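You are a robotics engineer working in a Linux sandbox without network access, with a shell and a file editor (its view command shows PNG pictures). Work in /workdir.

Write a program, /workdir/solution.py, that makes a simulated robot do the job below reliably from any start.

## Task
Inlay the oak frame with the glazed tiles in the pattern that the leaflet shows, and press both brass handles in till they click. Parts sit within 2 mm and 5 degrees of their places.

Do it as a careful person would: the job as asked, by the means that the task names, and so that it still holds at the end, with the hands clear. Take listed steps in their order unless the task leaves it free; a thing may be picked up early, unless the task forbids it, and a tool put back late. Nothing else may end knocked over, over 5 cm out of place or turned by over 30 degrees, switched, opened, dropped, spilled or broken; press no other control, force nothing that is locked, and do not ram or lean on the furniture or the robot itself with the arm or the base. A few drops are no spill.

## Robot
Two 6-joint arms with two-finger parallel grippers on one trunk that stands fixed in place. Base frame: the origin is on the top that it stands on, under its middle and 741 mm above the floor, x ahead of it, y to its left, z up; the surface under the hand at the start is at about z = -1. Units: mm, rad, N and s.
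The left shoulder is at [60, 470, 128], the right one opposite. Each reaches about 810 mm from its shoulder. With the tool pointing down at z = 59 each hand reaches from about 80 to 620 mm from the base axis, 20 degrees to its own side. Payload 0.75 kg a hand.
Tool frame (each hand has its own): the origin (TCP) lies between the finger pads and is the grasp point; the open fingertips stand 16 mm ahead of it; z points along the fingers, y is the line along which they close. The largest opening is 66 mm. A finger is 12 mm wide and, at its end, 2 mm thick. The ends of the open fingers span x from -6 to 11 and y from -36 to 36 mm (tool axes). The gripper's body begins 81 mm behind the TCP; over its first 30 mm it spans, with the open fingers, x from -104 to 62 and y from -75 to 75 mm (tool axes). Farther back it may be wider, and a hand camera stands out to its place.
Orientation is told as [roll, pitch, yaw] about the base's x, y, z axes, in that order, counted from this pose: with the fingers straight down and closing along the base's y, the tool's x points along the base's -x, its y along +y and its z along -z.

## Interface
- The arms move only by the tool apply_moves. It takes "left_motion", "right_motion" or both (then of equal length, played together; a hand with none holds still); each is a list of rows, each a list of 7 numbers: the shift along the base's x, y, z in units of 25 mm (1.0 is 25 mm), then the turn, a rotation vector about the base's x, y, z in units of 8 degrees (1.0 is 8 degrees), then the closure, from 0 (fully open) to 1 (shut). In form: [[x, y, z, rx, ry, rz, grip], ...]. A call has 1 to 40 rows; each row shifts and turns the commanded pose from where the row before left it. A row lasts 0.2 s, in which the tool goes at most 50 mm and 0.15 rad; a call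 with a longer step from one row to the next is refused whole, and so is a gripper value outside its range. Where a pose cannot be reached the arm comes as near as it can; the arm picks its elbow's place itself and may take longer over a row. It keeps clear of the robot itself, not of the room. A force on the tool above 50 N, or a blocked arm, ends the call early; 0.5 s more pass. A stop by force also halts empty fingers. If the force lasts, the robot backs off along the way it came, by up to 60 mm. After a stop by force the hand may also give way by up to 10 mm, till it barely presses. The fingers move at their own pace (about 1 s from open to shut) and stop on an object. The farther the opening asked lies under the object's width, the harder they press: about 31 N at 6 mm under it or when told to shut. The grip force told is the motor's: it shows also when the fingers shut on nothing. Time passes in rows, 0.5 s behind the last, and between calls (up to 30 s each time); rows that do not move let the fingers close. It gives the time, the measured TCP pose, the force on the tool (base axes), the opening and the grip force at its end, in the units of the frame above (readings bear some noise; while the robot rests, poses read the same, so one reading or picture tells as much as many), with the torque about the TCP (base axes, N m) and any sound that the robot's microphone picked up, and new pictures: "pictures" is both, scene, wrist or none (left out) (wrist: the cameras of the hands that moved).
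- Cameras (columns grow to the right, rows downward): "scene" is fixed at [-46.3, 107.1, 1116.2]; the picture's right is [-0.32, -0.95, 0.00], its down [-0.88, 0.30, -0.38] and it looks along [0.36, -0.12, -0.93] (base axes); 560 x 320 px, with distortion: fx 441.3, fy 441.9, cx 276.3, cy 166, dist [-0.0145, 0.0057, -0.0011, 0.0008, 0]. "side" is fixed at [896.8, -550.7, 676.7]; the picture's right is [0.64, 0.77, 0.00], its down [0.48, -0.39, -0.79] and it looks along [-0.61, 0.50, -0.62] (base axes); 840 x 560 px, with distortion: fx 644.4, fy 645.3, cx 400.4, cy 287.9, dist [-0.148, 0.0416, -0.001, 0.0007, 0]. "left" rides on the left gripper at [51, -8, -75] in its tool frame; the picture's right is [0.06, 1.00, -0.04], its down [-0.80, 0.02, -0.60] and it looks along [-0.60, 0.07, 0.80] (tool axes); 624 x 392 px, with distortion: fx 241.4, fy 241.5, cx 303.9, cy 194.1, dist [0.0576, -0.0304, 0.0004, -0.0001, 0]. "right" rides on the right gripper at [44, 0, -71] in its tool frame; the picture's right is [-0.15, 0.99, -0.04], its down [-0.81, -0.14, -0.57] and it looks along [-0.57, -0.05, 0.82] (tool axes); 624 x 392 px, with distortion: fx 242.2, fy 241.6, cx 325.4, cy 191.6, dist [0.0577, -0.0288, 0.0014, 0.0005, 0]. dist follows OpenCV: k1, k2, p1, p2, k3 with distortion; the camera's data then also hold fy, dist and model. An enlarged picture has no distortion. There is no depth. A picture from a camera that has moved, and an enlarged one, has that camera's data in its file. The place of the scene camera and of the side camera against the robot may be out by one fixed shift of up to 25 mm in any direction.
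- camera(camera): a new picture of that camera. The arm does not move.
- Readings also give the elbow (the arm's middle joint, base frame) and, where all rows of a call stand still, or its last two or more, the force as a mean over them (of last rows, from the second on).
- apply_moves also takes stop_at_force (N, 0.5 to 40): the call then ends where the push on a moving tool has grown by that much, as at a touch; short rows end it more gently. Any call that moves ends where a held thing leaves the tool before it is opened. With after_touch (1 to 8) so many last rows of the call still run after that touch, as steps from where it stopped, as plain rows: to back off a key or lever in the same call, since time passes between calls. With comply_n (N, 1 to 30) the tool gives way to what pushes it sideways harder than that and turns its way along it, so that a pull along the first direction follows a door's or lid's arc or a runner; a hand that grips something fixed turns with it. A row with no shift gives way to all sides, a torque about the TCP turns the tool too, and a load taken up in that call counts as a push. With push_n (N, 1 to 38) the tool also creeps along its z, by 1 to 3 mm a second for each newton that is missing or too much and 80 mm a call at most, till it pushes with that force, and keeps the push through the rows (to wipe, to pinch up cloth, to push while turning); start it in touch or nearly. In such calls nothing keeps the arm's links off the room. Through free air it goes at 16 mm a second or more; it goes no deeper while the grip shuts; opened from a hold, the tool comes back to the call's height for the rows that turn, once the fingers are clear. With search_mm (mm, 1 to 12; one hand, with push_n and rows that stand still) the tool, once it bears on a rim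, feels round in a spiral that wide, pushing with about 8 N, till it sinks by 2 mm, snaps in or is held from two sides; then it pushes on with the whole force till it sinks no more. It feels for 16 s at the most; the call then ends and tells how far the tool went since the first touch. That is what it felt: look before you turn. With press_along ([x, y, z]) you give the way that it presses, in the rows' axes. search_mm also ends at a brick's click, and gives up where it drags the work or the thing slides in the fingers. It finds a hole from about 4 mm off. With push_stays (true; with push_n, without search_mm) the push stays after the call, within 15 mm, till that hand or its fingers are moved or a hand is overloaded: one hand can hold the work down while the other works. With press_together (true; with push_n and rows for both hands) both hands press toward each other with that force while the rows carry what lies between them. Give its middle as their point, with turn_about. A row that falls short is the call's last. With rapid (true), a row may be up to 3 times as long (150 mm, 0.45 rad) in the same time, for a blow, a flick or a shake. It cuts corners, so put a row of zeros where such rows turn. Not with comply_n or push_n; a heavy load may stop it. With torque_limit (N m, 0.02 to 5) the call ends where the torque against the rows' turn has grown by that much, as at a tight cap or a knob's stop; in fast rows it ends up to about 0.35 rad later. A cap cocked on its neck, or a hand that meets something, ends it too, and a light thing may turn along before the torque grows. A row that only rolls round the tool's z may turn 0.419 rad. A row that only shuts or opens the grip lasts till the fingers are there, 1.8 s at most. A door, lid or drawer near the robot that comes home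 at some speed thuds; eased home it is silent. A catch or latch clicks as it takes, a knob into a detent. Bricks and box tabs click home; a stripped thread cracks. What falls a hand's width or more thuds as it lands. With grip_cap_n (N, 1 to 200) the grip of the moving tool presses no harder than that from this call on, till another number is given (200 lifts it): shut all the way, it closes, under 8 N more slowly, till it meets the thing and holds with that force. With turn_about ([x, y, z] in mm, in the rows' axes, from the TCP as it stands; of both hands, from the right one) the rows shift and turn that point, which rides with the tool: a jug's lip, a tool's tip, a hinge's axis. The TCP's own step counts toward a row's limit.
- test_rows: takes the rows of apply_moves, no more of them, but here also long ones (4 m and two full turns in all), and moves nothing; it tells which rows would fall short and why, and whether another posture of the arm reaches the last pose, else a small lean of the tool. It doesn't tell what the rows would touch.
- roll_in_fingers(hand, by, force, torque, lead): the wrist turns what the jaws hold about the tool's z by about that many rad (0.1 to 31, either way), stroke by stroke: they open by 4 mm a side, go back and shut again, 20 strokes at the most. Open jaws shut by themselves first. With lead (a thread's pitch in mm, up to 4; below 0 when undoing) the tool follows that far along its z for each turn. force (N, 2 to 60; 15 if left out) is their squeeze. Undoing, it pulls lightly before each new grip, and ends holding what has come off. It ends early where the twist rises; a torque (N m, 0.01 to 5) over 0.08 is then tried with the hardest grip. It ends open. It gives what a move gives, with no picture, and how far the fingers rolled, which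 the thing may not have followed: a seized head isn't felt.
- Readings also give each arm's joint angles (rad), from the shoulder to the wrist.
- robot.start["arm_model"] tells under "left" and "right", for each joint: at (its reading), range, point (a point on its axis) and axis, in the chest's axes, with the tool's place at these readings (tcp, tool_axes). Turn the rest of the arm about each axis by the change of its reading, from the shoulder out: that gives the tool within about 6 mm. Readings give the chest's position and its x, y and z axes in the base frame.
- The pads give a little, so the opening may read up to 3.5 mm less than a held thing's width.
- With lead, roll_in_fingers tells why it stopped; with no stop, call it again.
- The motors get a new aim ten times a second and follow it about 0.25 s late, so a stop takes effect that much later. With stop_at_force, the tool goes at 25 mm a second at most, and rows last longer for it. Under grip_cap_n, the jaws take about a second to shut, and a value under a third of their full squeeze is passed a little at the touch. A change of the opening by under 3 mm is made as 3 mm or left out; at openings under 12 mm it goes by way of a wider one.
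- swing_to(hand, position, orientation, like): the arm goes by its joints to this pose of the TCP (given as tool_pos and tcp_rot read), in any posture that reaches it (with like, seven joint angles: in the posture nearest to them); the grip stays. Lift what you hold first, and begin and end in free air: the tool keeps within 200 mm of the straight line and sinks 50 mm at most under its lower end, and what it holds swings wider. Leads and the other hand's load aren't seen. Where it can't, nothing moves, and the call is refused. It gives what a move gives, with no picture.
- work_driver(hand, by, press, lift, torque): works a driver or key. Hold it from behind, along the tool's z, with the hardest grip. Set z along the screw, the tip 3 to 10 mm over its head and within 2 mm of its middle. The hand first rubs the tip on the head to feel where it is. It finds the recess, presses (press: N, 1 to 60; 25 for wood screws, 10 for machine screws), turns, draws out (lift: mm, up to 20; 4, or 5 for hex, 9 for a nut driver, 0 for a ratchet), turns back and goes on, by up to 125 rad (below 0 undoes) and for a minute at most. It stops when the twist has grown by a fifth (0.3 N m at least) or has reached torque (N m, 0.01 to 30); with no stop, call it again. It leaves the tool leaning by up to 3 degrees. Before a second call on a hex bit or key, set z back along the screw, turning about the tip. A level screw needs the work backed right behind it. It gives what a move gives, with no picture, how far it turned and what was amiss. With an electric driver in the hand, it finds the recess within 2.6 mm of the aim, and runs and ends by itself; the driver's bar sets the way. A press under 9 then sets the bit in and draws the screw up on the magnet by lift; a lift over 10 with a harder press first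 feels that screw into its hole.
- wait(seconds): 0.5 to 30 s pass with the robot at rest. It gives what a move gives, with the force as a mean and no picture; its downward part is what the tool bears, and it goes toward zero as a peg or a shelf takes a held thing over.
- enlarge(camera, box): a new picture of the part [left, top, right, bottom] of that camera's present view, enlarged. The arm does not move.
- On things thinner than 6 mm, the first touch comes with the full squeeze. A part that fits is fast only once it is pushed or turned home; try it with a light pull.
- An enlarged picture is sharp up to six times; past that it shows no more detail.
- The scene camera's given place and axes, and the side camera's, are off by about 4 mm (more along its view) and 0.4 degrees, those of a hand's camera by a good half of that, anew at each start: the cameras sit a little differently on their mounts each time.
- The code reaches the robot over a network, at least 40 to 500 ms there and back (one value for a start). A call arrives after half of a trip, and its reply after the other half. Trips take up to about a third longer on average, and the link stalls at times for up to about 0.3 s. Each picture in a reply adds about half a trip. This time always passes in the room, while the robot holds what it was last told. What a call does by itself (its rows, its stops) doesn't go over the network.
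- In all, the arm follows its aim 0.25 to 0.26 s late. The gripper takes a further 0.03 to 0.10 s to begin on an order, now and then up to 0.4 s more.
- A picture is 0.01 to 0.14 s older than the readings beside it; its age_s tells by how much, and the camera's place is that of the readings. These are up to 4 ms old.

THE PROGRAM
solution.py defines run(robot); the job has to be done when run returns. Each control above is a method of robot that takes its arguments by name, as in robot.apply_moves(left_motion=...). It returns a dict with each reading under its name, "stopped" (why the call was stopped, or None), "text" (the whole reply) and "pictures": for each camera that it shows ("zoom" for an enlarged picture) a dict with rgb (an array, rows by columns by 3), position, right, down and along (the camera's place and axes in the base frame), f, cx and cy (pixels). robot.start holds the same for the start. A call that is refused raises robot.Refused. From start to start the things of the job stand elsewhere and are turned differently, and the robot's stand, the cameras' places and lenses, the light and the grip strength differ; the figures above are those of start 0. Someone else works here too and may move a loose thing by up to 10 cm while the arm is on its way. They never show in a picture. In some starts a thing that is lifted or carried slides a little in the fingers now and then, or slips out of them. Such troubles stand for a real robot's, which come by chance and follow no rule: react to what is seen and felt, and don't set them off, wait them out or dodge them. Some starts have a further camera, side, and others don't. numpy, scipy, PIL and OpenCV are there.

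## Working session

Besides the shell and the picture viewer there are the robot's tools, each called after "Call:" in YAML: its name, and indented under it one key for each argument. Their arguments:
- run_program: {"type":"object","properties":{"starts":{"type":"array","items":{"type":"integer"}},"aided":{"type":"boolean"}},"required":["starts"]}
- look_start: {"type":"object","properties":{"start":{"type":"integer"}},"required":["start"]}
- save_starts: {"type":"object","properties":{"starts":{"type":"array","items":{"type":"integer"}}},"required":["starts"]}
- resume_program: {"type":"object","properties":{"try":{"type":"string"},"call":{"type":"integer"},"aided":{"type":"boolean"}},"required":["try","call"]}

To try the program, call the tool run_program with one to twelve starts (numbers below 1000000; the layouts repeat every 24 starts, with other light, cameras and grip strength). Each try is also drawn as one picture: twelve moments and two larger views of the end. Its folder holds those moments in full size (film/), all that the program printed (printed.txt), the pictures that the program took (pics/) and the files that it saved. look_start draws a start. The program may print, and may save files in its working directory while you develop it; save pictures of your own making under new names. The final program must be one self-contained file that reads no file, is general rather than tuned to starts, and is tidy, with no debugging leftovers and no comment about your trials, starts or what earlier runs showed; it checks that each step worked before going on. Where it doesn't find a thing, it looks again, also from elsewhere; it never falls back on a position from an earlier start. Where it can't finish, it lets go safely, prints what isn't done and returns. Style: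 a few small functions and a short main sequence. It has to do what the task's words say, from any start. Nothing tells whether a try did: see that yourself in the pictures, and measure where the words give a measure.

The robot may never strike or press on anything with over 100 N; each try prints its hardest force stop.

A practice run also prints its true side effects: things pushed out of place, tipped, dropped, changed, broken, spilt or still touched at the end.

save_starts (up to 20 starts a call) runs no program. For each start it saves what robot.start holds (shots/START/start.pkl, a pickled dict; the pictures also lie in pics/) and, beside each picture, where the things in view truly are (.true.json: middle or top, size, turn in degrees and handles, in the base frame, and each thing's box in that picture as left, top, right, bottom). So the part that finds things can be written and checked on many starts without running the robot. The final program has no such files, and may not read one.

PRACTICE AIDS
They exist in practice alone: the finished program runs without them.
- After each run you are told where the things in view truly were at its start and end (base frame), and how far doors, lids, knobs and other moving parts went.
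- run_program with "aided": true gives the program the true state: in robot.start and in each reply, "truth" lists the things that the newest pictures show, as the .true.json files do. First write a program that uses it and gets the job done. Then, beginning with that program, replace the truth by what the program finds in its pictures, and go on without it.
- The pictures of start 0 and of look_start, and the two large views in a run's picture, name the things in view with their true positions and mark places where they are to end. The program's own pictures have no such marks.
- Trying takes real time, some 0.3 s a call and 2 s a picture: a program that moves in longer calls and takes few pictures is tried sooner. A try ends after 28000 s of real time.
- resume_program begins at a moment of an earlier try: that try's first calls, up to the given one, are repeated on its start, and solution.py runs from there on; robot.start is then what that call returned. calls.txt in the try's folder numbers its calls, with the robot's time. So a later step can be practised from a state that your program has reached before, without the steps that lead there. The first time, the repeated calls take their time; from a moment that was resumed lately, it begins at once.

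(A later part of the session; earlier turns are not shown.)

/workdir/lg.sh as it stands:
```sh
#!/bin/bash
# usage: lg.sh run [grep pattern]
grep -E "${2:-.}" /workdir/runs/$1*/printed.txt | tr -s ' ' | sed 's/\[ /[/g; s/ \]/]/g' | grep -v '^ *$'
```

```bash
cd /workdir && cat src/60_plan.py src/70_job.py
```

```text
# ---------------------------------------------------------------- choosing arm, grasp and way

Plan = namedtuple("Plan", "arm grasp aside width leeway goal slot")    # no slot: the goal is a stop on the way


def room(obstacles, tools, pieces):
    """For each tool pose, how far these pieces of the hand keep from the obstacles."""
    points = np.concatenate(pieces, axis=-2)
    placed = points @ np.swapaxes(tools[..., :3, :3], -1, -2) + tools[..., None, :3, 3]
    return (clearance(obstacles, placed, 24.0) - 0.05 * (TIP[2] - points[..., 2]).clip(0)).min(-1)


def allowed(arm, tools, opening):
    """For each tool pose, whether the robot will take it to be clear of itself; it goes by the poses commanded."""
    opening = np.broadcast_to(opening, len(tools))
    result = ROBOT.distance(tools[:, :3, 3]) > 100
    if not result.all():
        commanded = np.array([arm.chain(joints - arm.sag(joints)) for joints in arm.solve(tools[~result])[0]])
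        result[~result] = room([ROBOT], commanded, fingers(opening[~result])) > 3
    return result


def strain(arms, obstacles, tools, opening):
    """For each arm and tool pose, how awkward it is; infinite where it can't be had."""
    tilt, opening = np.arccos(-tools[:, 2, 2].clip(-1, 1)), np.broadcast_to(opening, len(tools))
    costs = []
    for arm in arms:
        joints, margins = arm.solve(tools)
        fine = (margins > 0.15) & arm.reaches(raised(tools, 55)) & (tilt < 66 * DEG)
        if fine.any():
            fine[fine] = (allowed(arm, tools[fine], opening[fine])
                          & (room(obstacles, tools[fine], BODY + [piece - 45 * Z for piece in BODY[1::2]]) > 2)
                          & (room([ROBOT], tools[fine], fingers(opening[fine])) > 2))
        cost = (tilt / 0.45) ** 2 + 0.4 / margins.clip(0.1) + 0.1 * joints[:, 5] ** 2
        costs.append(np.where(fine, cost + np.tanh(abs(joints - arm.joints).max(1)), np.inf))
    return np.array(costs)


def pick_costs(arms, obstacles, shape, place, onward=0, leeway=10, gap=0.3):
    """For each arm and grasp the cost of picking the part up there and going on, and for each grasp its best shift.

    The fingers come `leeway` wider than the part and keep `gap` from all else.
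    """
    tools, costs = place @ shape.grasps, np.tile(shape.costs, (2, 1)) + onward
    some = np.isfinite(costs).any(0)
    if some.any():
        costs[:, some] += strain(arms, obstacles, tools[some], shape.widths[some] + 10)
        costs[:, some] += np.where([arm.reaches(tools[some] @ pose(-45 * Z)) for arm in arms], 0, np.inf)
    some, best = np.isfinite(costs).any(0), np.zeros(len(tools), int)
    shifts = grid([0], leeway * np.array([0, -0.3, 0.3]), shape.depth * np.array([0, -0.25, -0.5, -0.8]))
    if some.any():
        gaps = np.array([room(obstacles, tools[some] @ pose(shift), fingers(shape.widths[some] + leeway)) for shift in shifts])
        extras = np.where(gaps > gap, 0.7 * (3 - gaps).clip(0), np.inf) + abs(shifts) @ [[0], [0.4], [1.2]]
        costs[:, some] += extras.min(0)
        best[some] = extras.argmin(0)
    return costs, shifts[best]


def put_costs(arms, obstacles, shape, place):
    """For each arm and grasp the cost of setting the part down there."""
    tools = raised(place, 11) @ shape.grasps
    costs = strain(arms, obstacles, place @ shape.grasps, shape.widths + 10)
    some = np.isfinite(costs).any(0)
    if some.any():
        costs[:, some] += np.where(room(obstacles, tools[some], fingers(shape.widths[some] + 6)) > 0.5, 0, np.inf)
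    return costs


def stops(bench, thing):
    """Where a part may be set down on its way, the last stop first."""
    shape, frame = thing.shape, bench.frame.place
    spots = [*grid([120], (0, -70, 70), [0]), *carry(frame, grid((-220, 220), (-40, 40), [0]))]
    for kinds in shape.stops:
        yield [resting(shape, yawed(yaw) @ kind, bench.under(spot))
               for spot, kind, yaw in product(spots, kinds, range(0, 360, 45))]


def easiest(arms, obstacles, spots, opening):
    """The arm and tool pose that bring the fingertips to one of the spots with least strain, near the first if it can be."""
    tools, _, costs = pinches([(spot, 0, norm((spot - spots[0])[:, 3]) / 2) for spot in spots])
    costs = costs + strain(arms, obstacles, tools, opening)
    if costs.min() == np.inf:
        raise Trouble(f"no hand gets to {spots[0][:3, 3].round()}")
    arm, tool = np.unravel_index(costs.argmin(), costs.shape)
    return arms[arm], tools[tool]


def plan_move(arms, bench, thing, slots, failures):
    """The next move that brings the part to one of the slots, by as few stops as can be, if there is one."""
    shape, obstacles = thing.shape, bench.obstacles(but=thing)
    others = bench.furniture + bench.laid() + [other for other in bench.loose if other is not thing]
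    squeeze = shape is HANDLE and failures % 3 < 2          # the fingers can find their own way past a round bar
    for leeway, gap in [(10, 0.3)] + [(5, -2.5)] * squeeze:
        picks, shifts = pick_costs(arms, obstacles, shape, thing.place, 0, leeway, gap)
        if picks.min() < np.inf:
            break
    else:
        return None
    picks += 2 * max(0, failures - 1) * np.random.default_rng(failures).random(picks.shape)
    onward = np.full(picks.shape, np.inf)
    for stage, places in enumerate(chain([map(bench.place, slots)], stops(bench, thing))):
        goals, costs = [], [np.full(picks.shape, np.inf)]
        for index, place in enumerate(places):
            part = Thing(shape, place)
            if stage == 0 or clearance(others, np.vstack([part.corners, part.core])).min() > 10:
                rest = pick_costs(arms, obstacles, shape, place, onward)[0].min() if stage else 0
                for twin in shape.twins * int(rest < np.inf):
                    goals.append((place @ twin, None if stage else slots[index]))
                    costs.append(put_costs(arms, obstacles, shape, place @ twin) + rest)
        totals = costs + picks
        goal, arm, grasp = np.unravel_index(totals.argmin(), totals.shape)
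        if totals.min() < np.inf:
            print('  plan', stage, arms[arm].name, 'cost', totals.min().round(1), 'pick', p6(thing.place @ shape.grasps[grasp] @ DOWN), shifts[grasp], 'put', p6(goals[goal - 1][0] @ shape.grasps[grasp] @ DOWN)) #DEV
            return Plan(arms[arm], shape.grasps[grasp] @ pose(shifts[grasp]), shifts[grasp, 1],
                        shape.widths[grasp], leeway, *goals[goal - 1])
        onward = np.minimum(onward, np.min(costs, axis=0))
    return None


def way_out(bench, thing):
    """The free slide along the ground that gives the part most room."""
    steps = np.arange(0, 101, 4)
    shifts = np.multiply.outer(steps, ring(0 * Z, 1, 72)[:, :3])
    points = np.vstack([thing.rim * (1, 1, 0) + thing.middle * Z, thing.corners + 3 * Z])
    gaps = clearance(bench.obstacles(but=thing), points + shifts[:, :, None]).min(2)
    free = np.minimum.accumulate(gaps) > min(gaps[0, 0], 3) - 1.5
    others = [other for other in bench.loose + [bench.frame] if other is not thing]
    gain = sum(clearance(things, thing.middle + shifts, most) for things, most in ((bench.furniture, 75.0), (others, 50.0)))
    return shifts.reshape(-1, 3)[((gain - 0.1 * abs(steps[:, None] - 25)) * free).argmax()]
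# ---------------------------------------------------------------- the robot at the bench

class Worker:
    """Both arms and the scene camera at the bench."""

    def __init__(self, robot):
        self.arms, self.scene = [Arm(robot, "left"), Arm(robot, "right")], Camera(robot, "scene")
        self.stand_clear()
        seen = find_frame(self.scene)
        frame = calibrate(self.arms, seen)
        self.scene_pose = frame @ inv(seen) @ camera_pose(self.scene.whole)
        view = self.scene.scan(self.scene_pose, 4)
        keep('cal', frame=frame, seen=seen, arms={a.name: (a.zero, a.mount) for a in self.arms}); print('frame', p6(frame)) #DEV
        self.bench = Bench(frame, view)

    def other(self, arm):
        return self.arms[arm is self.arms[0]]

    def stand_clear(self):
        for arm in self.arms:
            arm.anchor()
            arm.park()
            arm.grip(OPEN)

    def go(self, arm, goal, load=()):
        """Travel to the goal as low as the way is clear; `load` holds points of a carried part."""
        opening = max(arm.width, arm.opening)
        arm.anchor()
        for height, gap in ((62, 8), (80, 8), (100, 6), (130, 3), (170, 0), (220, -5)):
            height += self.bench.mat.place[2, 3]
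            path = arm.route(goal, height)
            tools = np.array([arm.pose_at(joints) for ends in zip([arm.joints, *path], path) for joints in np.linspace(*ends, 3)])
            tools = tools[tools[:, 2, 3] > height - 2]
            gaps = room(self.bench.obstacles(), tools, [*fingers(opening), *BODY, *load])
            if gaps.min() > gap and allowed(arm, tools, opening).all():
                return arm.follow(path)
        raise Trouble(f"the {arm.name} hand has no clear way")

    def watch(self, arm, point):
        """Bring the hand's camera to look at the point from the arm's own side."""
        arm.opening = OPEN
        self.go(arm, pose(point + (0, 215 * arm.side, 155)) @ yawed(-90 * arm.side) @ turned(-45 * DEG * Y) @ DOWN)

    def reach(self, arm, goal, opening):
        """Send the empty hand to the goal, once the other one is out of its way."""
        other, arm.opening = self.other(arm), opening
        if other.side * other.pose[1, 3] < 400 or other.pose[2, 3] < 150:
            self.watch(other, np.array([320, 200 * other.side, 20]))
        self.go(arm, goal)

    def take_stock(self):
        """Find the loose parts anew: with the scene camera, and with the hands' cameras if some are missing."""
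        self.stand_clear()
        view = self.scene.scan(self.scene_pose, 4)
        self.bench.renew(view)
        self.bench.survey(view)
        keep('scan', view, frame=self.bench.frame.place, filled=[s.filled for s in self.bench.slots]); print('  missing', [getattr(s, 'name', 'strip') for s in self.bench.missing()]) #DEV
        for (x, y, z, pitch), arm in product([(440, 130, 140, 0), (400, 370, 220, 0.45), (230, 150, 200, 0.2)], self.arms):
            if self.bench.missing():
                self.reach(arm, pose((x, y * arm.side, z), pitch * Y) @ DOWN, OPEN)
                view = arm.masked(arm.camera.scan(arm.pose @ arm.mount, 2))
                self.bench.survey(view)
                keep('hscan', view); print('  missing', [getattr(s, 'name', 'strip') for s in self.bench.missing()]) #DEV
        keep('stock', loose=[(getattr(t.shape, 'name', 'strip'), t.place, t.tint, t.score) for t in self.bench.loose]) #DEV

    def correction(self, view, blockers, whole=True):
        """The change of the view's camera pose that makes it agree with the frame, which it shows whole or in part."""
        frame, view.blockers = self.bench.frame.place, self.bench.laid() + blockers
        place, found = fit([view], FRAME, frame, 4, (1.0, 0.2 * DEG))
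        if found < 0.88:
            wide, better = fit([view], FRAME, frame, 9, (2.0, 0.2 * DEG))
            place, found = (wide, better) if better > max(0.75, found + 0.12) else (place, found)
        keep('wide', view, nominal=frame, frame=place, filled=[s.filled for s in self.bench.slots]); self.note = getattr(self, 'note', '').split('|')[-1] + '|F%.2f %s' % (found, d6(frame, place)[:3]) #DEV
        if whole and found < 0.45:
            raise Trouble("the frame is not where it was")
        return frame @ inv(place)

    def frame_views(self, arm, part, low=False):
        """Close views of the part from the hand over it and from the other one, put right by the frame.

        A hand that has just gone `low` sees the frame edge-on, so it keeps its last correction.
        """
        watcher = self.other(arm)
        if not low:
            arm.correction = self.correction(arm.look(), [part], whole=False)
        watcher.correction = self.correction(arm.masked(watcher.look(self.bench.frame.corners, 15), BODY), [part])
        views = [hand.look(part.corners, 12) for hand in (arm, watcher)]
        views[1].camera = inv(arm.correction) @ watcher.correction @ views[1].camera
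        arm.masked(views[1], BODY)
        for view in views:
            view.camera, view.blockers = arm.correction @ view.camera, self.bench.around(part)
            keep('close', view, part=part.place, shape=part.shape.name) #DEV
        return views

    def touch(self, spots, opening):
        """Set the fingertips down on one of the spots; gives the arm."""
        arm, tool = easiest(self.arms, self.bench.obstacles(), spots, opening)
        self.reach(arm, raised(tool, 9), opening)
        arm.settle(raised(tool, 4), 0.9, 10)
        arm.move(raised(tool, -1), 3)
        return arm

    def press(self, handle):
        """Press the handle down with two fingertips on its bar, harder and harder till it clicks."""
        arm = self.touch([pose(carry(handle.place, BAR * Z) + TUBE * Z, (heading(handle.place[:, 0]) + np.pi / 2) * Z)], 36)
        start, rest, give = arm.pose, arm.aim, arm.yielding(-Z)
        for force in range(6, 50, 4):
            if not arm.snapped and arm.force[2] < 42 and norm(between(start, arm.pose)[:3]) < 6:
                arm.send(arm.paced(np.linspace(arm.aim, rest + force * give, 3)))
                print('   press', force, arm.force, d6(start, arm.pose), arm.width, arm.snapped) #DEV
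        arm.send(arm.paced(np.linspace(arm.aim, rest, 4)))
        arm.move(raised(start, 25))

    def slide(self, part, shift):
        """Slide the part along by so much, with the fingertips on top of it."""
        tops = sorted(part.core[::2] + 5 * Z, key=lambda top: norm(top - part.middle))
        arm = self.touch([pose(top) @ yawed(yaw) for top in tops for yaw in range(0, 180, 30)], 0)
        start, give = arm.pose, arm.yielding(-(3 + norm(shift) / 25) * Z)
        print('  slide', shift, p6(start @ DOWN), arm.force) #DEV
        arm.follow([joints + give for joints in arm.straight(start, pose(shift) @ start, 1 + norm(shift) / 25)])
        print('  slid', d6(start, arm.pose), arm.force) #DEV
        arm.move(arm.pose @ pose(-30 * Z))

    def seat(self, part, slot):
        """Help a part at its slot to go right home, and see whether it has."""
        goal, handle = self.bench.place(slot), part.shape is HANDLE
        for attempt in range(4):
            arm = min(self.arms, key=lambda arm: norm(arm.pose[:3, 3] - goal[:3, 3]))
            if abs(self.other(arm).pose[1, 3] - goal[1, 3]) > 240:
                self.watch(self.other(arm), goal[:3, 3])
            part.place, _ = track(self.frame_views(arm, part), part.shape, part.place, (2, 2, 1, DEG, DEG, 2 * DEG))
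            aside, height = part.misfit(goal)
            keep('measure', place=part.place); print('  SEAT', slot, round(aside, 2), round(height, 2), d6(part.nearest(goal), part.place), self.note) #DEV
            if handle:
                slot.filled = height < (3 if any(arm.snapped for arm in self.arms) else 1 if attempt else 0)
            else:
                slot.filled = aside < 1.9 and height < 1.5
            if slot.filled or attempt == 3 or (handle and max(aside, height) > 6):
                break
            if handle:
                self.press(part)
            else:
                self.slide(part, 4 * unit(((goal - part.place)[:3, 3] + 10 * part.place[:3, 2]) * (1, 1, 0)))
            part.place = part.nearest(goal)
        if slot.filled:
            self.bench.loose.remove(part)
            self.forget_sounds()

    def forget_sounds(self):
        for arm in self.arms:
            arm.snapped = False

    def check(self):
        """Look the frame over from both sides; a slot whose part is no longer home counts as empty."""
        bench, views = self.bench, []
        self.stand_clear()
        for arm in self.arms:
            self.watch(arm, bench.frame.middle)
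            views.append(arm.look(bench.frame.corners, 15))
            views[-1].camera = self.correction(views[-1], []) @ views[-1].camera
        for slot, part in zip([slot for slot in bench.slots if slot.filled], bench.laid()):
            slot.filled = False
            for view in views:
                view.blockers = bench.around(part)
            part.place, found = fit(views, part.shape, part.place, 3, (2, 3 * DEG))
            slot.filled = found > 0.4 and max(part.misfit(bench.place(slot))) < 2.3
            if found > 0.4 and not slot.filled:
                bench.doubtful.append(part)
            print('  CHECK', slot, round(found, 2), np.round(part.misfit(bench.place(slot)), 1), d6(bench.place(slot), part.place)) #DEV
```

```bash
cd /workdir && cat lr.sh; ./lr.sh 024_start163 1000 1250 'NEXT|plan|inspect|TROUBLE|gripped|again|stop' 200
```

```text
#!/bin/bash
# usage: lr.sh run lo hi [pattern] [width]
./lg.sh $1 "${4:-.}" | awk -F'[][]' -v lo=$2 -v hi=$3 '$2>=lo && $2<=hi' | sed 's/\. / /g; s/\.\]/]/g; s/-0 /0 /g' | cut -c1-${5:-150}
[1003] NEXT red small triangle [211.6 -35.7 4.7 0 0 -109.2] [0.5 0.1]
[1008] inspect r 0.98 [212.1 -35 4.6 0 0 -109.1] [0.1 0.1 -0.3 0.3 -0.8 0] [0.88 0.35]
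[1021] inspect r 0.98 [182.3 -31.5 3.2 90 0 -93] [-0.4 -0.6 2.8 -2.5 -0.7 0] [0.85 0.49]
[1026] inspect l 0.97 [182.5 -33.4 3.3 90 0 -93] [-1.6 0.5 3 -0.4 -0.7 0] [0.84 0.41]
[1026] plan 2 left cost 13.0 pick [175.8 -36.4 19.6 0 0 -93] [0 0 0] put [300.3 246.7 27.7 -47 0 -45]
[1029] inspect l 0.97 [182.5 -33.5 3.3 90 0 -92.9] [-0.1 0.5 1.7 -0.4 -0.3 0] [0.85 0.5]
[1031] again [1.3 -0.6 -3.1 0.4 0.1 0.1]
[1034] gripped [0.05 -0.04 0.23] 11.8 13.0 [0.1 0.3 3.1]
[1036] again [-0.1 -0.8 -0.1 0 0 0]
[1045] NEXT red small triangle [455.2 233.5 4.9 0 0 68] [0.57 0.12]
[1048] inspect l 0.98 [454.3 236.8 4.7 0 0 68.6] [0.1 0 -1.4 2.4 1.1 -0] [0.62 0.13]
[1048] plan 0 left cost 2.8 pick [453.1 233.8 27.5 0 0 -111.4] [0 0 0] put [253.1 122.2 36.4 0 0 -138.3]
[1051] inspect l 0.98 [454.7 236.6 4.6 0 0 68.5] [-0.1 -1.9 -5.7 -2 -3.6 0] [0.46 0.08]
[1053] again [0.6 -0.7 0.3 0 0 0]
[1058] gripped [-0.44 -0.47 -0.89] 20.2 21.4 [1.2 -1.1 1.2]
[1060] again [-1.7 -1.2 3.9 2.4 2.1 0.3]
[1105] NEXT red small triangle [501.2 384.6 4.9 0 0 -8.8] [0.74 0.24]
[1110] inspect l 0.98 [498.3 389.2 4.6 0 0 -9.1] [2 -0.9 -8.8 -0.1 -1 0] [0.81 0.3]
[1110] plan 0 left cost 2.1 pick [501.5 388.7 27.4 0 0 -9.1] [0 0 0] put [389.2 114.5 36.4 0 0 -48.3]
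[1113] inspect l 0.94 [497.7 387.9 4.6 0 0 -10.3] [1.1 -0.9 -5 -5.7 3.2 -0] [0.89 0.37]
[1113] plan 0 left cost 1.8 pick [500.9 387.3 27.4 0 0 -10.3] [0 0 0] put [389.2 114.5 36.4 0 0 -48.3]
[1115] again [0.5 0.1 0.2 0 0 -0.2]
[1122] gripped [0.6 -0.06 -0.38] 20.2 21.4 [-0.8 0 0.1]
[1123] Trying again: the left arm was stopped: stopped in row 3 (left hand): the force on the tool passed its limit at 50 N (the readings are from after the stop); the commanded pose is now the measur
[1123] TROUBLE the left arm was stopped: stopped in row 3 (left hand): the force on the tool passed its limit at 50 ['pick', 'move', 'follow', 'send']
[1147] NEXT red small triangle [289.7 237.3 15.8 90 0 -44] [0.89 0.42]
[1150] inspect l 0.97 [288 239.3 15.3 90 0 -43.9] [-0.2 -0.8 -1.8 -3.3 2 0] [0.87 0.42]
[1150] plan 2 left cost 12.3 pick [285.8 232.3 31.6 0 0 -43.9] [0 0 0] put [300.3 246.7 27.7 -47 0 -45]
[1153] inspect l 0.98 [287.8 236.6 15.3 90 0 -44.7] [-0.4 0.3 1.2 -0.9 -0.7 -0] [0.97 0.52]
[1153] plan 2 left cost 12.1 pick [285.6 229.7 31.6 0 0 -44.7] [0 0 0] put [300.3 246.7 27.7 -47 0 -45]
[1155] again [-0.1 -0.4 -0.1 0 0 -0]
[1160] gripped [0.13 0.33 -0.07] 11.8 13.0 [1.1 -0.4 -0.2]
[1162] again [0 -0.8 -0.1 0.1 0 -0]
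[1170] NEXT red small triangle [499.8 377.8 5.1 0 0 -11.9] [0.73 0.23]
[1173] inspect l 0.94 [497.2 382.5 4.6 0 0 -12.3] [2.1 -1.2 -8.8 0 -1.5 0] [0.8 0.26]
[1173] plan 0 left cost 2.1 pick [500.4 381.8 27.4 0 0 -12.3] [0 0 0] put [389.2 114.5 36.4 0 0 -48.3]
[1176] inspect l 0.98 [496.2 381.2 4.7 0 0 -13.4] [1 -0.9 -5 -5.4 3.4 -0] [0.88 0.34]
[1176] plan 0 left cost 1.8 pick [499.4 380.4 27.5 0 0 -13.4] [0 0 0] put [389.2 114.5 36.4 0 0 -48.3]
[1178] again [-0.4 -1.1 3.7 8 4.2 0.1]
[1187] gripped [-0.27 -0.68 -0.35] 20.6 21.4 [-1.6 -0.1 0.2]
[1189] again [0.4 -0.3 0.4 0 0 0.3]
[1221] NEXT red small triangle [455.8 -166.6 4.9 0 0 39.9] [0.21 0.01]
[1226] inspect r 0.95 [457.2 -167.4 4.6 0 0 40.4] [-0.4 -2.8 4.7 -10.8 0.8 0] [0.81 0.28]
[1226] plan 0 right cost 2.3 pick [459.7 -165.3 27.4 0 0 40.4] [0 0 0] put [241.6 -80.4 36.4 0 0 131.7]
[1229] inspect r 0.98 [456 -166.7 4.6 0 0 41.1] [-0.2 0.4 0.2 3.2 1.6 -0] [0.85 0.54]
[1229] plan 0 right cost 2.2 pick [458.5 -164.6 27.4 0 0 41.1] [0 0 0] put [241.6 -80.4 36.4 0 0 131.7]
[1231] again [0.1 -0.4 0 0 0 0.2]
[1237] gripped [0.37 0.29 0.35] 20.2 21.4 [-6.4 -4.4 0.5]
[1239] again [0.7 0.1 0.4 0 0 0.1]
```

```bash
cd /workdir && ./lr.sh 024_start163 1250 2000 'NEXT|plan [12]|TROUBLE' 160 | uniq -f1 | head -70; cat sh.py; sed -n '1037,1047p' runs/024_start163/calls.txt | cut -c1-250
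```

```text
[1268] NEXT red small triangle [292.7 243.7 11.8 43 0 -45] [0 0]
[1276] plan 2 left cost 15.5 pick [284.7 228.3 31.6 0 0 -45.7] [0 0 0] put [300.3 246.7 27.7 -47 0 -45]
[1279] plan 2 left cost 15.3 pick [285.5 230.7 31.6 0 0 -44.3] [0 0 0] put [300.3 246.7 27.7 -47 0 -45]
[1297] NEXT red small triangle [292.7 243.7 11.8 43 0 -45] [0 0]
[1303] plan 2 left cost 15.5 pick [284.8 227.5 31.6 0 0 -46.7] [0 0 0] put [300.3 246.7 27.7 -47 0 -45]
[1306] plan 2 left cost 15.3 pick [285.2 229.7 31.6 0 0 -45.1] [0 0 0] put [300.3 246.7 27.7 -47 0 -45]
[1322] NEXT red small triangle [292.7 243.7 11.8 43 0 -45] [0 0]
[1328] plan 2 left cost 15.5 pick [286.9 229.9 31.6 0 0 -47.9] [0 0 0] put [300.3 246.7 27.7 -47 0 -45]
[1331] plan 2 left cost 15.3 pick [287.2 232.4 31.6 0 0 -46.4] [0 0 0] put [300.3 246.7 27.7 -47 0 -45]
[1345] NEXT red small triangle [292.7 243.7 11.8 43 0 -45] [0 0]
[1351] plan 2 left cost 15.5 pick [286.7 230.2 31.6 0 0 -46.9] [0 0 0] put [300.3 246.7 27.7 -47 0 -45]
[1354] plan 2 left cost 15.3 pick [287 232.9 31.6 0 0 -45.3] [0 0 0] put [300.3 246.7 27.7 -47 0 -45]
[1371] NEXT red small triangle [292.7 243.7 11.8 43 0 -45] [0 0]
[1377] plan 2 left cost 15.4 pick [286.9 229.7 31.6 0 0 -45.7] [0 0 0] put [300.3 246.7 27.7 -47 0 -45]
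[1380] plan 2 left cost 15.3 pick [287.5 232.2 31.6 0 0 -44.1] [0 0 0] put [300.3 246.7 27.7 -47 0 -45]
[1398] NEXT red small triangle [292.7 243.7 11.8 43 0 -45] [0 0]
[1404] plan 2 left cost 15.5 pick [286 228.5 31.6 0 0 -46.7] [0 0 0] put [300.3 246.7 27.7 -47 0 -45]
[1407] plan 2 left cost 15.3 pick [286.6 230.8 31.6 0 0 -44.7] [0 0 0] put [300.3 246.7 27.7 -47 0 -45]
[1424] NEXT red small triangle [292.7 243.7 11.8 43 0 -45] [0 0]
[1430] plan 2 left cost 15.5 pick [293.4 228 31.6 0 0 -47] [0 0 0] put [300.3 246.7 27.7 -47 0 -45]
[1433] plan 2 left cost 15.3 pick [294.1 230.7 31.6 0 0 -45] [0 0 0] put [300.3 246.7 27.7 -47 0 -45]
[1449] NEXT red small triangle [292.7 243.7 11.8 43 0 -45] [0 0]
[1455] plan 2 left cost 15.5 pick [284.9 226.6 31.6 0 0 -46.9] [0 0 0] put [300.3 246.7 27.7 -47 0 -45]
[1458] plan 2 left cost 15.3 pick [285.2 228.9 31.6 0 0 -45.3] [0 0 0] put [300.3 246.7 27.7 -47 0 -45]
[1479] NEXT red small triangle [292.7 243.7 11.8 43 0 -45] [0 0]
[1485] plan 2 left cost 15.4 pick [286 225.6 31.6 0 0 -46.1] [0 0 0] put [300.3 246.7 27.7 -47 0 -45]
[1488] plan 2 left cost 15.3 pick [286.5 228.5 31.6 0 0 -44.5] [0 0 0] put [300.3 246.7 27.7 -47 0 -45]
[1509] NEXT red small triangle [292.7 243.7 11.8 43 0 -45] [0 0]
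[1512] TROUBLE a small triangle is not where it was seen ['look_over', 'look_from', 'inspect']
[1587] NEXT red small triangle [289.9 243.6 12.8 87 -0.3 -45.2] [0.89 0.47]
[1592] plan 2 left cost 15.7 pick [288.9 236.3 31.6 0 0 -44.6] [0 0 0] put [300.3 246.7 27.7 -47 0 -45]
[1595] plan 2 left cost 15.3 pick [288.5 233.2 31.6 0 0 -45.2] [0 0 0] put [300.3 246.7 27.7 -47 0 -45]
[1617] NEXT red small triangle [292.7 243.7 11.8 43 0 -45] [0 0]
[1623] plan 2 left cost 15.7 pick [286 232.9 31.6 0 0 -44.6] [0 0 0] put [300.3 246.7 27.7 -47 0 -45]
[1626] plan 2 left cost 15.3 pick [285.6 230.3 31.6 0 0 -45] [0 0 0] put [300.3 246.7 27.7 -47 0 -45]
[1642] NEXT red small triangle [292.7 243.7 11.8 43 0 -45] [0 0]
[1648] plan 2 left cost 15.7 pick [288.2 233.3 31.6 0 0 -42.4] [0 0 0] put [300.3 246.7 27.7 -47 0 -45]
[1651] plan 2 left cost 15.3 pick [288 230.5 31.6 0 0 -43.2] [0 0 0] put [300.3 246.7 27.7 -47 0 -45]
[1668] NEXT red small triangle [292.7 243.7 11.8 43 0 -45] [0 0]
[1674] plan 2 left cost 15.7 pick [287 233.9 31.6 0 0 -44.9] [0 0 0] put [300.3 246.7 27.7 -47 0 -45]
[1677] plan 2 left cost 15.3 pick [286.3 231.5 31.6 0 0 -45.7] [0 0 0] put [300.3 246.7 27.7 -47 0 -45]
[1694] NEXT red small triangle [292.7 243.7 11.8 43 0 -45] [0 0]
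[1700] plan 2 left cost 15.7 pick [287.7 234.8 31.6 0 0 -43.3] [0 0 0] put [300.3 246.7 27.7 -47 0 -45]
[1703] plan 2 left cost 15.3 pick [287.9 232.1 31.6 0 0 -43.8] [0 0 0] put [300.3 246.7 27.7 -47 0 -45]
[1717] NEXT red small triangle [292.7 243.7 11.8 43 0 -45] [0 0]
[1723] plan 2 left cost 15.7 pick [286.8 233.6 31.6 0 0 -44.3] [0 0 0] put [300.3 246.7 27.7 -47 0 -45]
[1726] plan 2 left cost 15.3 pick [287 230.6 31.6 0 0 -44.9] [0 0 0] put [300.3 246.7 27.7 -47 0 -45]
[1744] NEXT red small triangle [292.7 243.7 11.8 43 0 -45] [0 0]
[1750] plan 2 left cost 15.7 pick [287.7 234.2 31.6 0 0 -43.1] [0 0 0] put [300.3 246.7 27.7 -47 0 -45]
[1753] plan 2 left cost 15.3 pick [287.2 231.5 31.6 0 0 -43.5] [0 0 0] put [300.3 246.7 27.7 -47 0 -45]
[1769] NEXT red small triangle [292.7 243.7 11.8 43 0 -45] [0 0]
[1775] plan 2 left cost 15.7 pick [286.3 232.5 31.6 0 0 -44.7] [0 0 0] put [300.3 246.7 27.7 -47 0 -45]
[1778] plan 2 left cost 15.3 pick [286.5 230.1 31.6 0 0 -45.2] [0 0 0] put [300.3 246.7 27.7 -47 0 -45]
[1796] NEXT red small triangle [292.7 243.7 11.8 43 0 -45] [0 0]
[1802] plan 2 left cost 15.7 pick [285.9 232.6 31.6 0 0 -44.1] [0 0 0] put [300.3 246.7 27.7 -47 0 -45]
[1805] plan 2 left cost 15.3 pick [285.9 229.3 31.6 0 0 -44.9] [0 0 0] put [300.3 246.7 27.7 -47 0 -45]
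[1828] NEXT red small triangle [292.7 243.7 11.8 43 0 -45] [0 0]
[1834] plan 2 left cost 15.7 pick [286.3 233.2 31.6 0 0 -44.9] [0 0 0] put [300.3 246.7 27.7 -47 0 -45]
[1837] plan 2 left cost 15.3 pick [286.1 230.3 31.6 0 0 -45.7] [0 0 0] put [300.3 246.7 27.7 -47 0 -45]
[1851] NEXT red small triangle [292.7 243.7 11.8 43 0 -45] [0 0]
[1854] plan 1 left cost 5.1 pick [302.7 245.4 27.4 0 0 -45.7] [0 0 0] put [123.2 -3.3 15.3 0 0 -90]
[1867] NEXT red small triangle [123.2 0 -7.5 0 0 -90] [0.86 0.37]
[1954] NEXT brass handle [477.4 49.1 11.8 95 0 7.8] [0.24 0.74]
[1957] plan 1 left cost 42.8 pick [443.6 27.4 19.6 0 -3 -74.8] [0 0 -1.75] put [364.8 199.4 19.6 0 -3 -0]
[1960] plan 1 left cost 42.5 pick [442.9 27.7 19.6 0 -3 -74.5] [0 0 -1.75] put [364.8 199.4 19.6 0 -3 -0]
[1974] NEXT brass handle [351.7 234.4 11.3 95 0 90] [0.31 0.89]
import sys; sys.path.insert(0,"/workdir")
from dev import *
a=sys.argv; r=float(a[2]); ims=[];names=[]
for q in a[3:]:
    lo,hi=(q.split('-')*2)[:2]; i,n=shots(a[1],int(lo),int(hi),r,380); ims+=i; names+=n
mont(ims,min(4,len(ims)),380,names=names)
1037 1464.4 s swing_to
1038 1467.8 s apply_moves
1039 1468.6 s apply_moves
1040 1469.4 s apply_moves
1041 1470.1 s apply_moves
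1042 1471.3 s apply_moves
1043 1473.7 s apply_moves
1044 1474.6 s apply_moves
1045 1476.0 s apply_moves
1046 1476.8 s swing_to
1047 1479.2 s apply_moves
```

```bash
cd /workdir && cat src/10_shapes.py
```

```text
# ---------------------------------------------------------------- the kit's shapes

PITCH = 76.0                                    # diagonal of a square pocket
INNER, OUTER = (113.1, 75.2), (147.0, 88.7)     # half sizes of the frame's rim
RIM, BOARD = 8.9, 9.1                           # rim over the frame's floor, floor over the mat
HOLE = (133.0, 35.0)
RIB = np.array([(-0.9, 0), (-0.9, 3.1), (0, 4.6), (0.9, 3.1), (0.9, 0)])     # cross section
THICK = 13.0                                    # of a tile
OVER = pose(14.8 * Z, np.pi * Y)                # turns a tile over so that its glazed sides stay where they are
TUBE, BAR, PIN = 4.35, 28.2, 8.0                # a handle's radius, bar over collars, pin length
TIP = np.array([3.3, 0.0, 16])                  # middle of the fingertips in the tool frame


def line(start, end, spacing=3.0, margin=2.0):
    """Samples of a straight edge: rows of point and direction."""
    start, end = np.array(start, float), np.array(end, float)
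    length, way = norm(end - start), unit(end - start)
    steps = np.linspace(margin, length - margin, max(2, int(length / spacing)))
    return np.c_[start + np.outer(steps, way), np.tile(way, (len(steps), 1))]


def ring(centre, radius, count=16):
    """Samples of a level circle."""
    angles = np.linspace(0, 2 * np.pi, count, endpoint=False)
    spokes = np.c_[np.cos(angles), np.sin(angles), 0 * angles]
    return np.c_[centre + radius * spokes, np.cross(Z, spokes)]


def sides(outline):
    """Start, end and outward normal of each side of an anticlockwise outline."""
    points = np.c_[outline, np.zeros(len(outline))]
    return [(a, b, np.cross(unit(b - a), Z)) for a, b in zip(points, np.roll(points, -1, 0))]


def rectangle(half):
    return np.array([(1, 1), (-1, 1), (-1, -1), (1, -1)]) * np.array(half, float)


def pinches(spots, depth=0.0):
    """Tool poses, widths and costs of grasps that come down each spot's z, `depth` past it, and close along its y."""
    grasps = [(at @ turned(lean * DEG * Y) @ yawed(flip) @ DOWN @ pose(depth * Z - TIP), width, cost + (lean / 15) ** 2)
              for (at, width, cost), lean, flip in product(spots, range(-32, 33, 8), (0, 180))]
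    return map(np.array, zip(*grasps))


class Shape:
    """A body made of convex pieces, each given by its corners."""
    twins = [yawed(0), yawed(180)]      # turns that leave it as it was
    attitudes = ()                      # groups of ways in which it may lie, the usual one first
    rests = ()                          # how it can lie on even ground
    stops = ()                          # how it may be set down at each stop on its way, the last one first

    def __init__(self, *pieces):
        self.pieces, self.corners = pieces, np.vstack(pieces)
        self.middle = self.corners.mean(0)
        self.planes = [np.unique(ConvexHull(piece).equations.round(5), axis=0).T for piece in pieces]

    def distance(self, points):
        return np.min([(points @ planes[:3] + planes[3]).max(-1) for planes in self.planes], axis=0)

    def hides(self, points, eye):
        """Which of the points the body keeps from the eye."""
        hidden = False
        for planes in self.planes:
            outside, nearing = points @ planes[:3] + planes[3] - 0.4, unit(points - eye) @ planes[:3] + 1e-9
            enter = np.where(nearing > 0, outside / nearing, 3).max(1)
            hidden |= enter < np.where(nearing < 0, outside / nearing, 999).min(1)
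        return hidden


class Prism(Shape):
    """An upright body on an anticlockwise outline, maybe on a foot and with a bevel round its top."""

    def __init__(self, outline, bottom, top, spacing=3.0, foot=0.0, bevel=0.0):
        super().__init__(np.array([(*corner, height) for corner in outline for height in (bottom, top)]))
        self.sides, self.bottom, self.top = sides(outline), bottom, top
        self.core = np.array([0.6 * top * Z + share * a for a, _, _ in self.sides for share in np.linspace(0.15, 0.78, 8)])
        low, high = bottom + foot, top - bevel
        self.rims = []                  # for each side: upper edge, lower edge, both as one double edge, the foot's edge
        for a, b, out in self.sides:
            rim = np.pad(line(a - out * bevel / 2, b - out * bevel / 2, spacing, 2.5), ((0, 0), (0, 1)))
            self.rims.append([rim + (0, 0, z, 0, 0, 0, drop) for z, drop in ((high, 0), (low, 0), (high, low - high))]
                             + [rim[1:-1] + (*(bottom * Z - 0.4 * foot * out), 0, 0, 0, 0)])

    def edges(self, eye):
        """Samples of the edges seen from the eye. A side that looks narrow gives a double edge."""
        facing = [(eye - a) @ out / norm(eye) for a, _, out in self.sides]
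        result = [np.zeros((0, 7))]
        for index, (upper, lower, double, sole) in enumerate(self.rims):
            narrow = abs(facing[index]) < 0.5 * abs(unit(eye)[2])
            if facing[index] > 0:
                faint = eye[2] > self.top and norm(eye) > 700           # from afar, glaze against glaze doesn't show
                result += [double] if narrow else [lower] if faint else [lower, upper]
                result += [sole] * int(0 < unit(eye)[2] < 0.4 * facing[index])
            else:
                result += [upper] * int(eye[2] > self.top) + [lower if narrow else sole] * int(eye[2] < self.bottom)
            if facing[index] * facing[index - 1] < 0:
                corner, after, _ = self.sides[index]
                corner = corner + unit(after - corner) + unit(self.sides[index - 1][0] - corner)       # it is cut off
                heights = np.linspace(self.bottom + 4, self.top - 2, int(11 - 11 * unit(eye)[2] ** 2))
                result.append([*corner, *Z, 0] + np.outer(heights, np.eye(7)[2]))
        return np.vstack(result)


class TileShape(Prism):
    """A tile; its origin is on its underside, midway between the places where it is gripped.

    A triangle has its long side along x and its right angle toward +y.
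    """
    face = Z                            # the way across its broad side
    sure = 0.87                         # the score from which a sighting is beyond doubt
    plain = 0.72                        # the share of its edges that a close view has to show
    depth = 6.2                         # how far the fingertips reach down its sides
    play = 0.4, 0.4, 0.4, 0.15 * DEG, 0.15 * DEG, 0.4 * DEG         # doubt about its pose in the fingers

    def __init__(self, name, width, turns):
        tall = width + 1.2              # a triangle's height with its cut corner
        triangle = np.array([(tall, 0), (0, tall), (-tall, 0)]) - (0, width / 2)
        super().__init__(rectangle([width / 2] * 2) if turns == 4 else triangle, 0, THICK, width / 20, 2.2, 0.4)
        self.name, self.twins = name, [yawed(yaw) for yaw in range(0, 360, 360 // turns)]
        leaning = [turned(lean * DEG * yawed(yaw)[:3, 0]) for lean, yaw in product((18, 36), range(0, 360 // turns, 45))]
        self.attitudes = [np.eye(4)], leaning, self.tipped(90)
        self.rests = [np.eye(4), OVER] + self.tipped(90)
        self.stops = [np.eye(4)], [np.eye(4)] + self.tipped(43), [turned(side * 90 * DEG * Y) for side in (-1, 1)]
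        spots = [(face @ raised(twin, THICK - self.depth), width, 0) for face in (np.eye(4), OVER) for twin in self.twins[:2]]
        for a, b, out in self.sides:
            at = np.eye(4)
            at[:3] = np.c_[unit(a - b), Z, -out, self.middle + ((a - self.middle) @ out - 11) * out]
            spots.append((at, THICK, 0))
        self.grasps, self.widths, self.costs = pinches(spots)

    def tipped(self, degrees):
        """Its attitudes when tipped up so far on each of its sides."""
        return [turned(degrees * DEG * np.cross(Z, out)) for _, _, out in self.sides]


class HandleShape(Shape):
    """A handle; its origin is midway between the collars' undersides, x runs along the bar, z up."""
    name, face, sure, plain, depth, play = "handle", Y, 1.15, 0.6, 7.0, np.repeat([1.0, 1.5 * DEG], 3)
    attitudes = [[turned(roll * DEG * X) for roll in rolls] for rolls in ([95], [50, 72, 120], [0, 25])]
    rests, stops = attitudes[0], attitudes[:1] * 2

    def __init__(self):
        tube = (-TUBE, TUBE)
        super().__init__(grid((-34, 34), tube, tube) + BAR * Z,
                         *[grid(tube, tube, (-PIN, BAR)) + x * X for x in (-35, 35)])
        bend = np.linspace(0.1, 1.47, 6)
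        half = np.vstack([line((0, 0, BAR), (24, 0, BAR), 2.4, 1.2), line((35, 0, 6), (35, 0, 17), 2, 1),
                          [(24 + 11 * np.sin(a), 0, 17 + 11 * np.cos(a), np.cos(a), 0, -np.sin(a)) for a in bend],
                          line((35, 0, -1), (35, 0, -5.5), 1, 0)])
        self.spine = np.vstack([half, half * (-1, 1, 1, -1, 1, 1)])
        self.radii = np.where(self.spine[:, 2:3] > 0, TUBE, 2.95)
        self.discs = [(np.array((x, 0, z)), ring((x, 0, z), radius, count), face) for x in (-35, 35)
                      for z, radius, count, face in ((0, 6.5, 14, -1), (3, 6.5, 14, 1), (-PIN, 1.7, 5, -1))]
        self.corners = np.vstack([self.edges(1000 * way)[::2, :3] for way in (Y, Z, Y - Z, -Y - Z)])
        self.core = self.spine[self.spine[:, 2] > 0, :3]
        spots = [(pose((x, 0, BAR), roll * DEG * X), abs(x) / 7) for x in (0, -14, 14) for roll in range(-144, 145, 16)]
        spots += [(pose((x, 0, 10.3), 90 * DEG * Y) @ turned((side + roll) * DEG * X), 6 + abs(roll) / 4)
                  for x, side, roll in product((-35, 35), (-90, 90), (-16, 0, 16))]
        self.grasps, self.widths, self.costs = pinches([(at, 2 * TUBE, cost) for at, cost in spots], self.depth)

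    def edges(self, eye):
        aside = self.radii * unit(np.cross(self.spine[:, 3:], eye - self.spine[:, :3]))
        result = [self.spine + side * np.c_[aside, 0 * aside] for side in (-1, 1)]
        for centre, rim, face in self.discs:
            sight = eye - centre
            result.append(rim[((rim[:, :3] - centre) @ sight > 0) != (face * sight[2] > 0)])
        result, spine = np.vstack(result), self.spine[:, :3] - eye
        passing = (spine ** 2).sum(1) - (unit(result[:, :3] - eye) @ spine.T) ** 2
        return result[(passing > 0.7 * self.radii.T ** 2).all(1)]


class FrameShape(Shape):
    """The frame; its origin is the middle of its floor, x runs along its length."""

    def __init__(self):
        inner, outer = sides(rectangle(INNER)), sides(rectangle(OUTER))
        super().__init__(Prism(rectangle(INNER), -BOARD, 0).corners,
                         *[np.array([corner + z * Z for corner in (*within[:2], *without[:2]) for z in (-BOARD, RIM)])
                           for within, without in zip(inner, outer)])
        self.rim = np.vstack([ring((x, y, RIM), 3.35) for x, y in rectangle(HOLE)]
                             + [line(a + RIM * Z, b + RIM * Z) for a, b, _ in inner + outer])
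        self.ribs = [(line(a, b, 5, 6), out) for centre in grid((-1, 0, 1), (-0.5, 0.5))
                     for a, b, out in sides(PITCH * (centre + [(0.5, 0), (0, 0.5), (-0.5, 0), (0, -0.5)]))]
        self.core = grid((-123, 123), range(-80, 81, 10), [RIM])

    def edges(self, eye):
        ribs = []
        for rib, out in self.ribs:
            across = RIB @ (1, (rib[0, :3] - eye) @ out / eye[2])
            ribs += [rib + [*(side * out + height * Z), 0, 0, 0] for side, height in RIB[[across.argmin(), across.argmax()]]]
        ribs = np.vstack(ribs)
        sight = eye - ribs[:, :3]
        at_rim = ribs[:, :2] + sight[:, :2] * (RIM - ribs[:, 2:3]) / sight[:, 2:]
        return np.vstack([self.rim, ribs[(abs(at_rim) + 1 < INNER).all(1)]])


FRAME, HANDLE = FrameShape(), HandleShape()
SQUARE = TileShape("square", 50, 4)
LARGE = TileShape("large triangle", 32.4, 1)
SMALL = TileShape("small triangle", 21.4, 1)
STRIP = Prism(rectangle((48, 11)), 0, 7.6)      # a handle's wooden holder
MAT = Prism(rectangle((450, 150)), -12, 0, 8)
TABLE = Shape(grid((-2000, 2000), (-2000, 2000), (-500, MAT.bottom)))
LEAFLET = Prism(rectangle((210.5, 150)) + (0, 150), -0.1, 0, 8)
EASEL = Shape(grid((-212, 212), (0, 302), (-200, 0)))       # the leaflet with what is behind it
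TRUNK = Shape(*[grid((-140, 163), (y - 103, y + 103), (-20, 80)) for y in (-470, 470)],
              *[Prism(ring((x, y, 0), radius, 8)[:, :2], -20, top).corners for x, y, radius, top in [
                  (0, 0, 60, 75), (0, 0, 30, 250), (60, -470, 78, 200), (60, 470, 78, 200)]])


def facing(x, y, way, z=0):
    return pose((x, y, z), (heading(way) - np.pi / 2) * Z)


SIGNS = list(product((-1, 1), (-1, 1)))
STEPS = [       # the leaflet's steps in their order: colour, shape and places in the frame
    ("red", SQUARE, [facing(38 * x, 0, (1, 1)) for x in (-1, 1)]),
    ("yellow", SQUARE, [facing(0, 38 * y, (1, 1)) for y in (-1, 1)]),
    ("teal", SQUARE, [facing(76 * x, 38 * y, (1, 1)) for x, y in SIGNS]),
    ("white", LARGE, [facing(38 * x, 58 * y, (0, -y)) for x, y in SIGNS]),
    ("yellow", LARGE, [facing(96 * x, 0, (-x, 0)) for x in (-1, 1)]),
    ("red", SMALL, [facing(103.8 * x, 65.8 * y, (x, y)) for x, y in SIGNS]),
    ("brass", HANDLE, [facing(HOLE[0] * x, 0, (x, 0), RIM) for x in (-1, 1)]),
]
```

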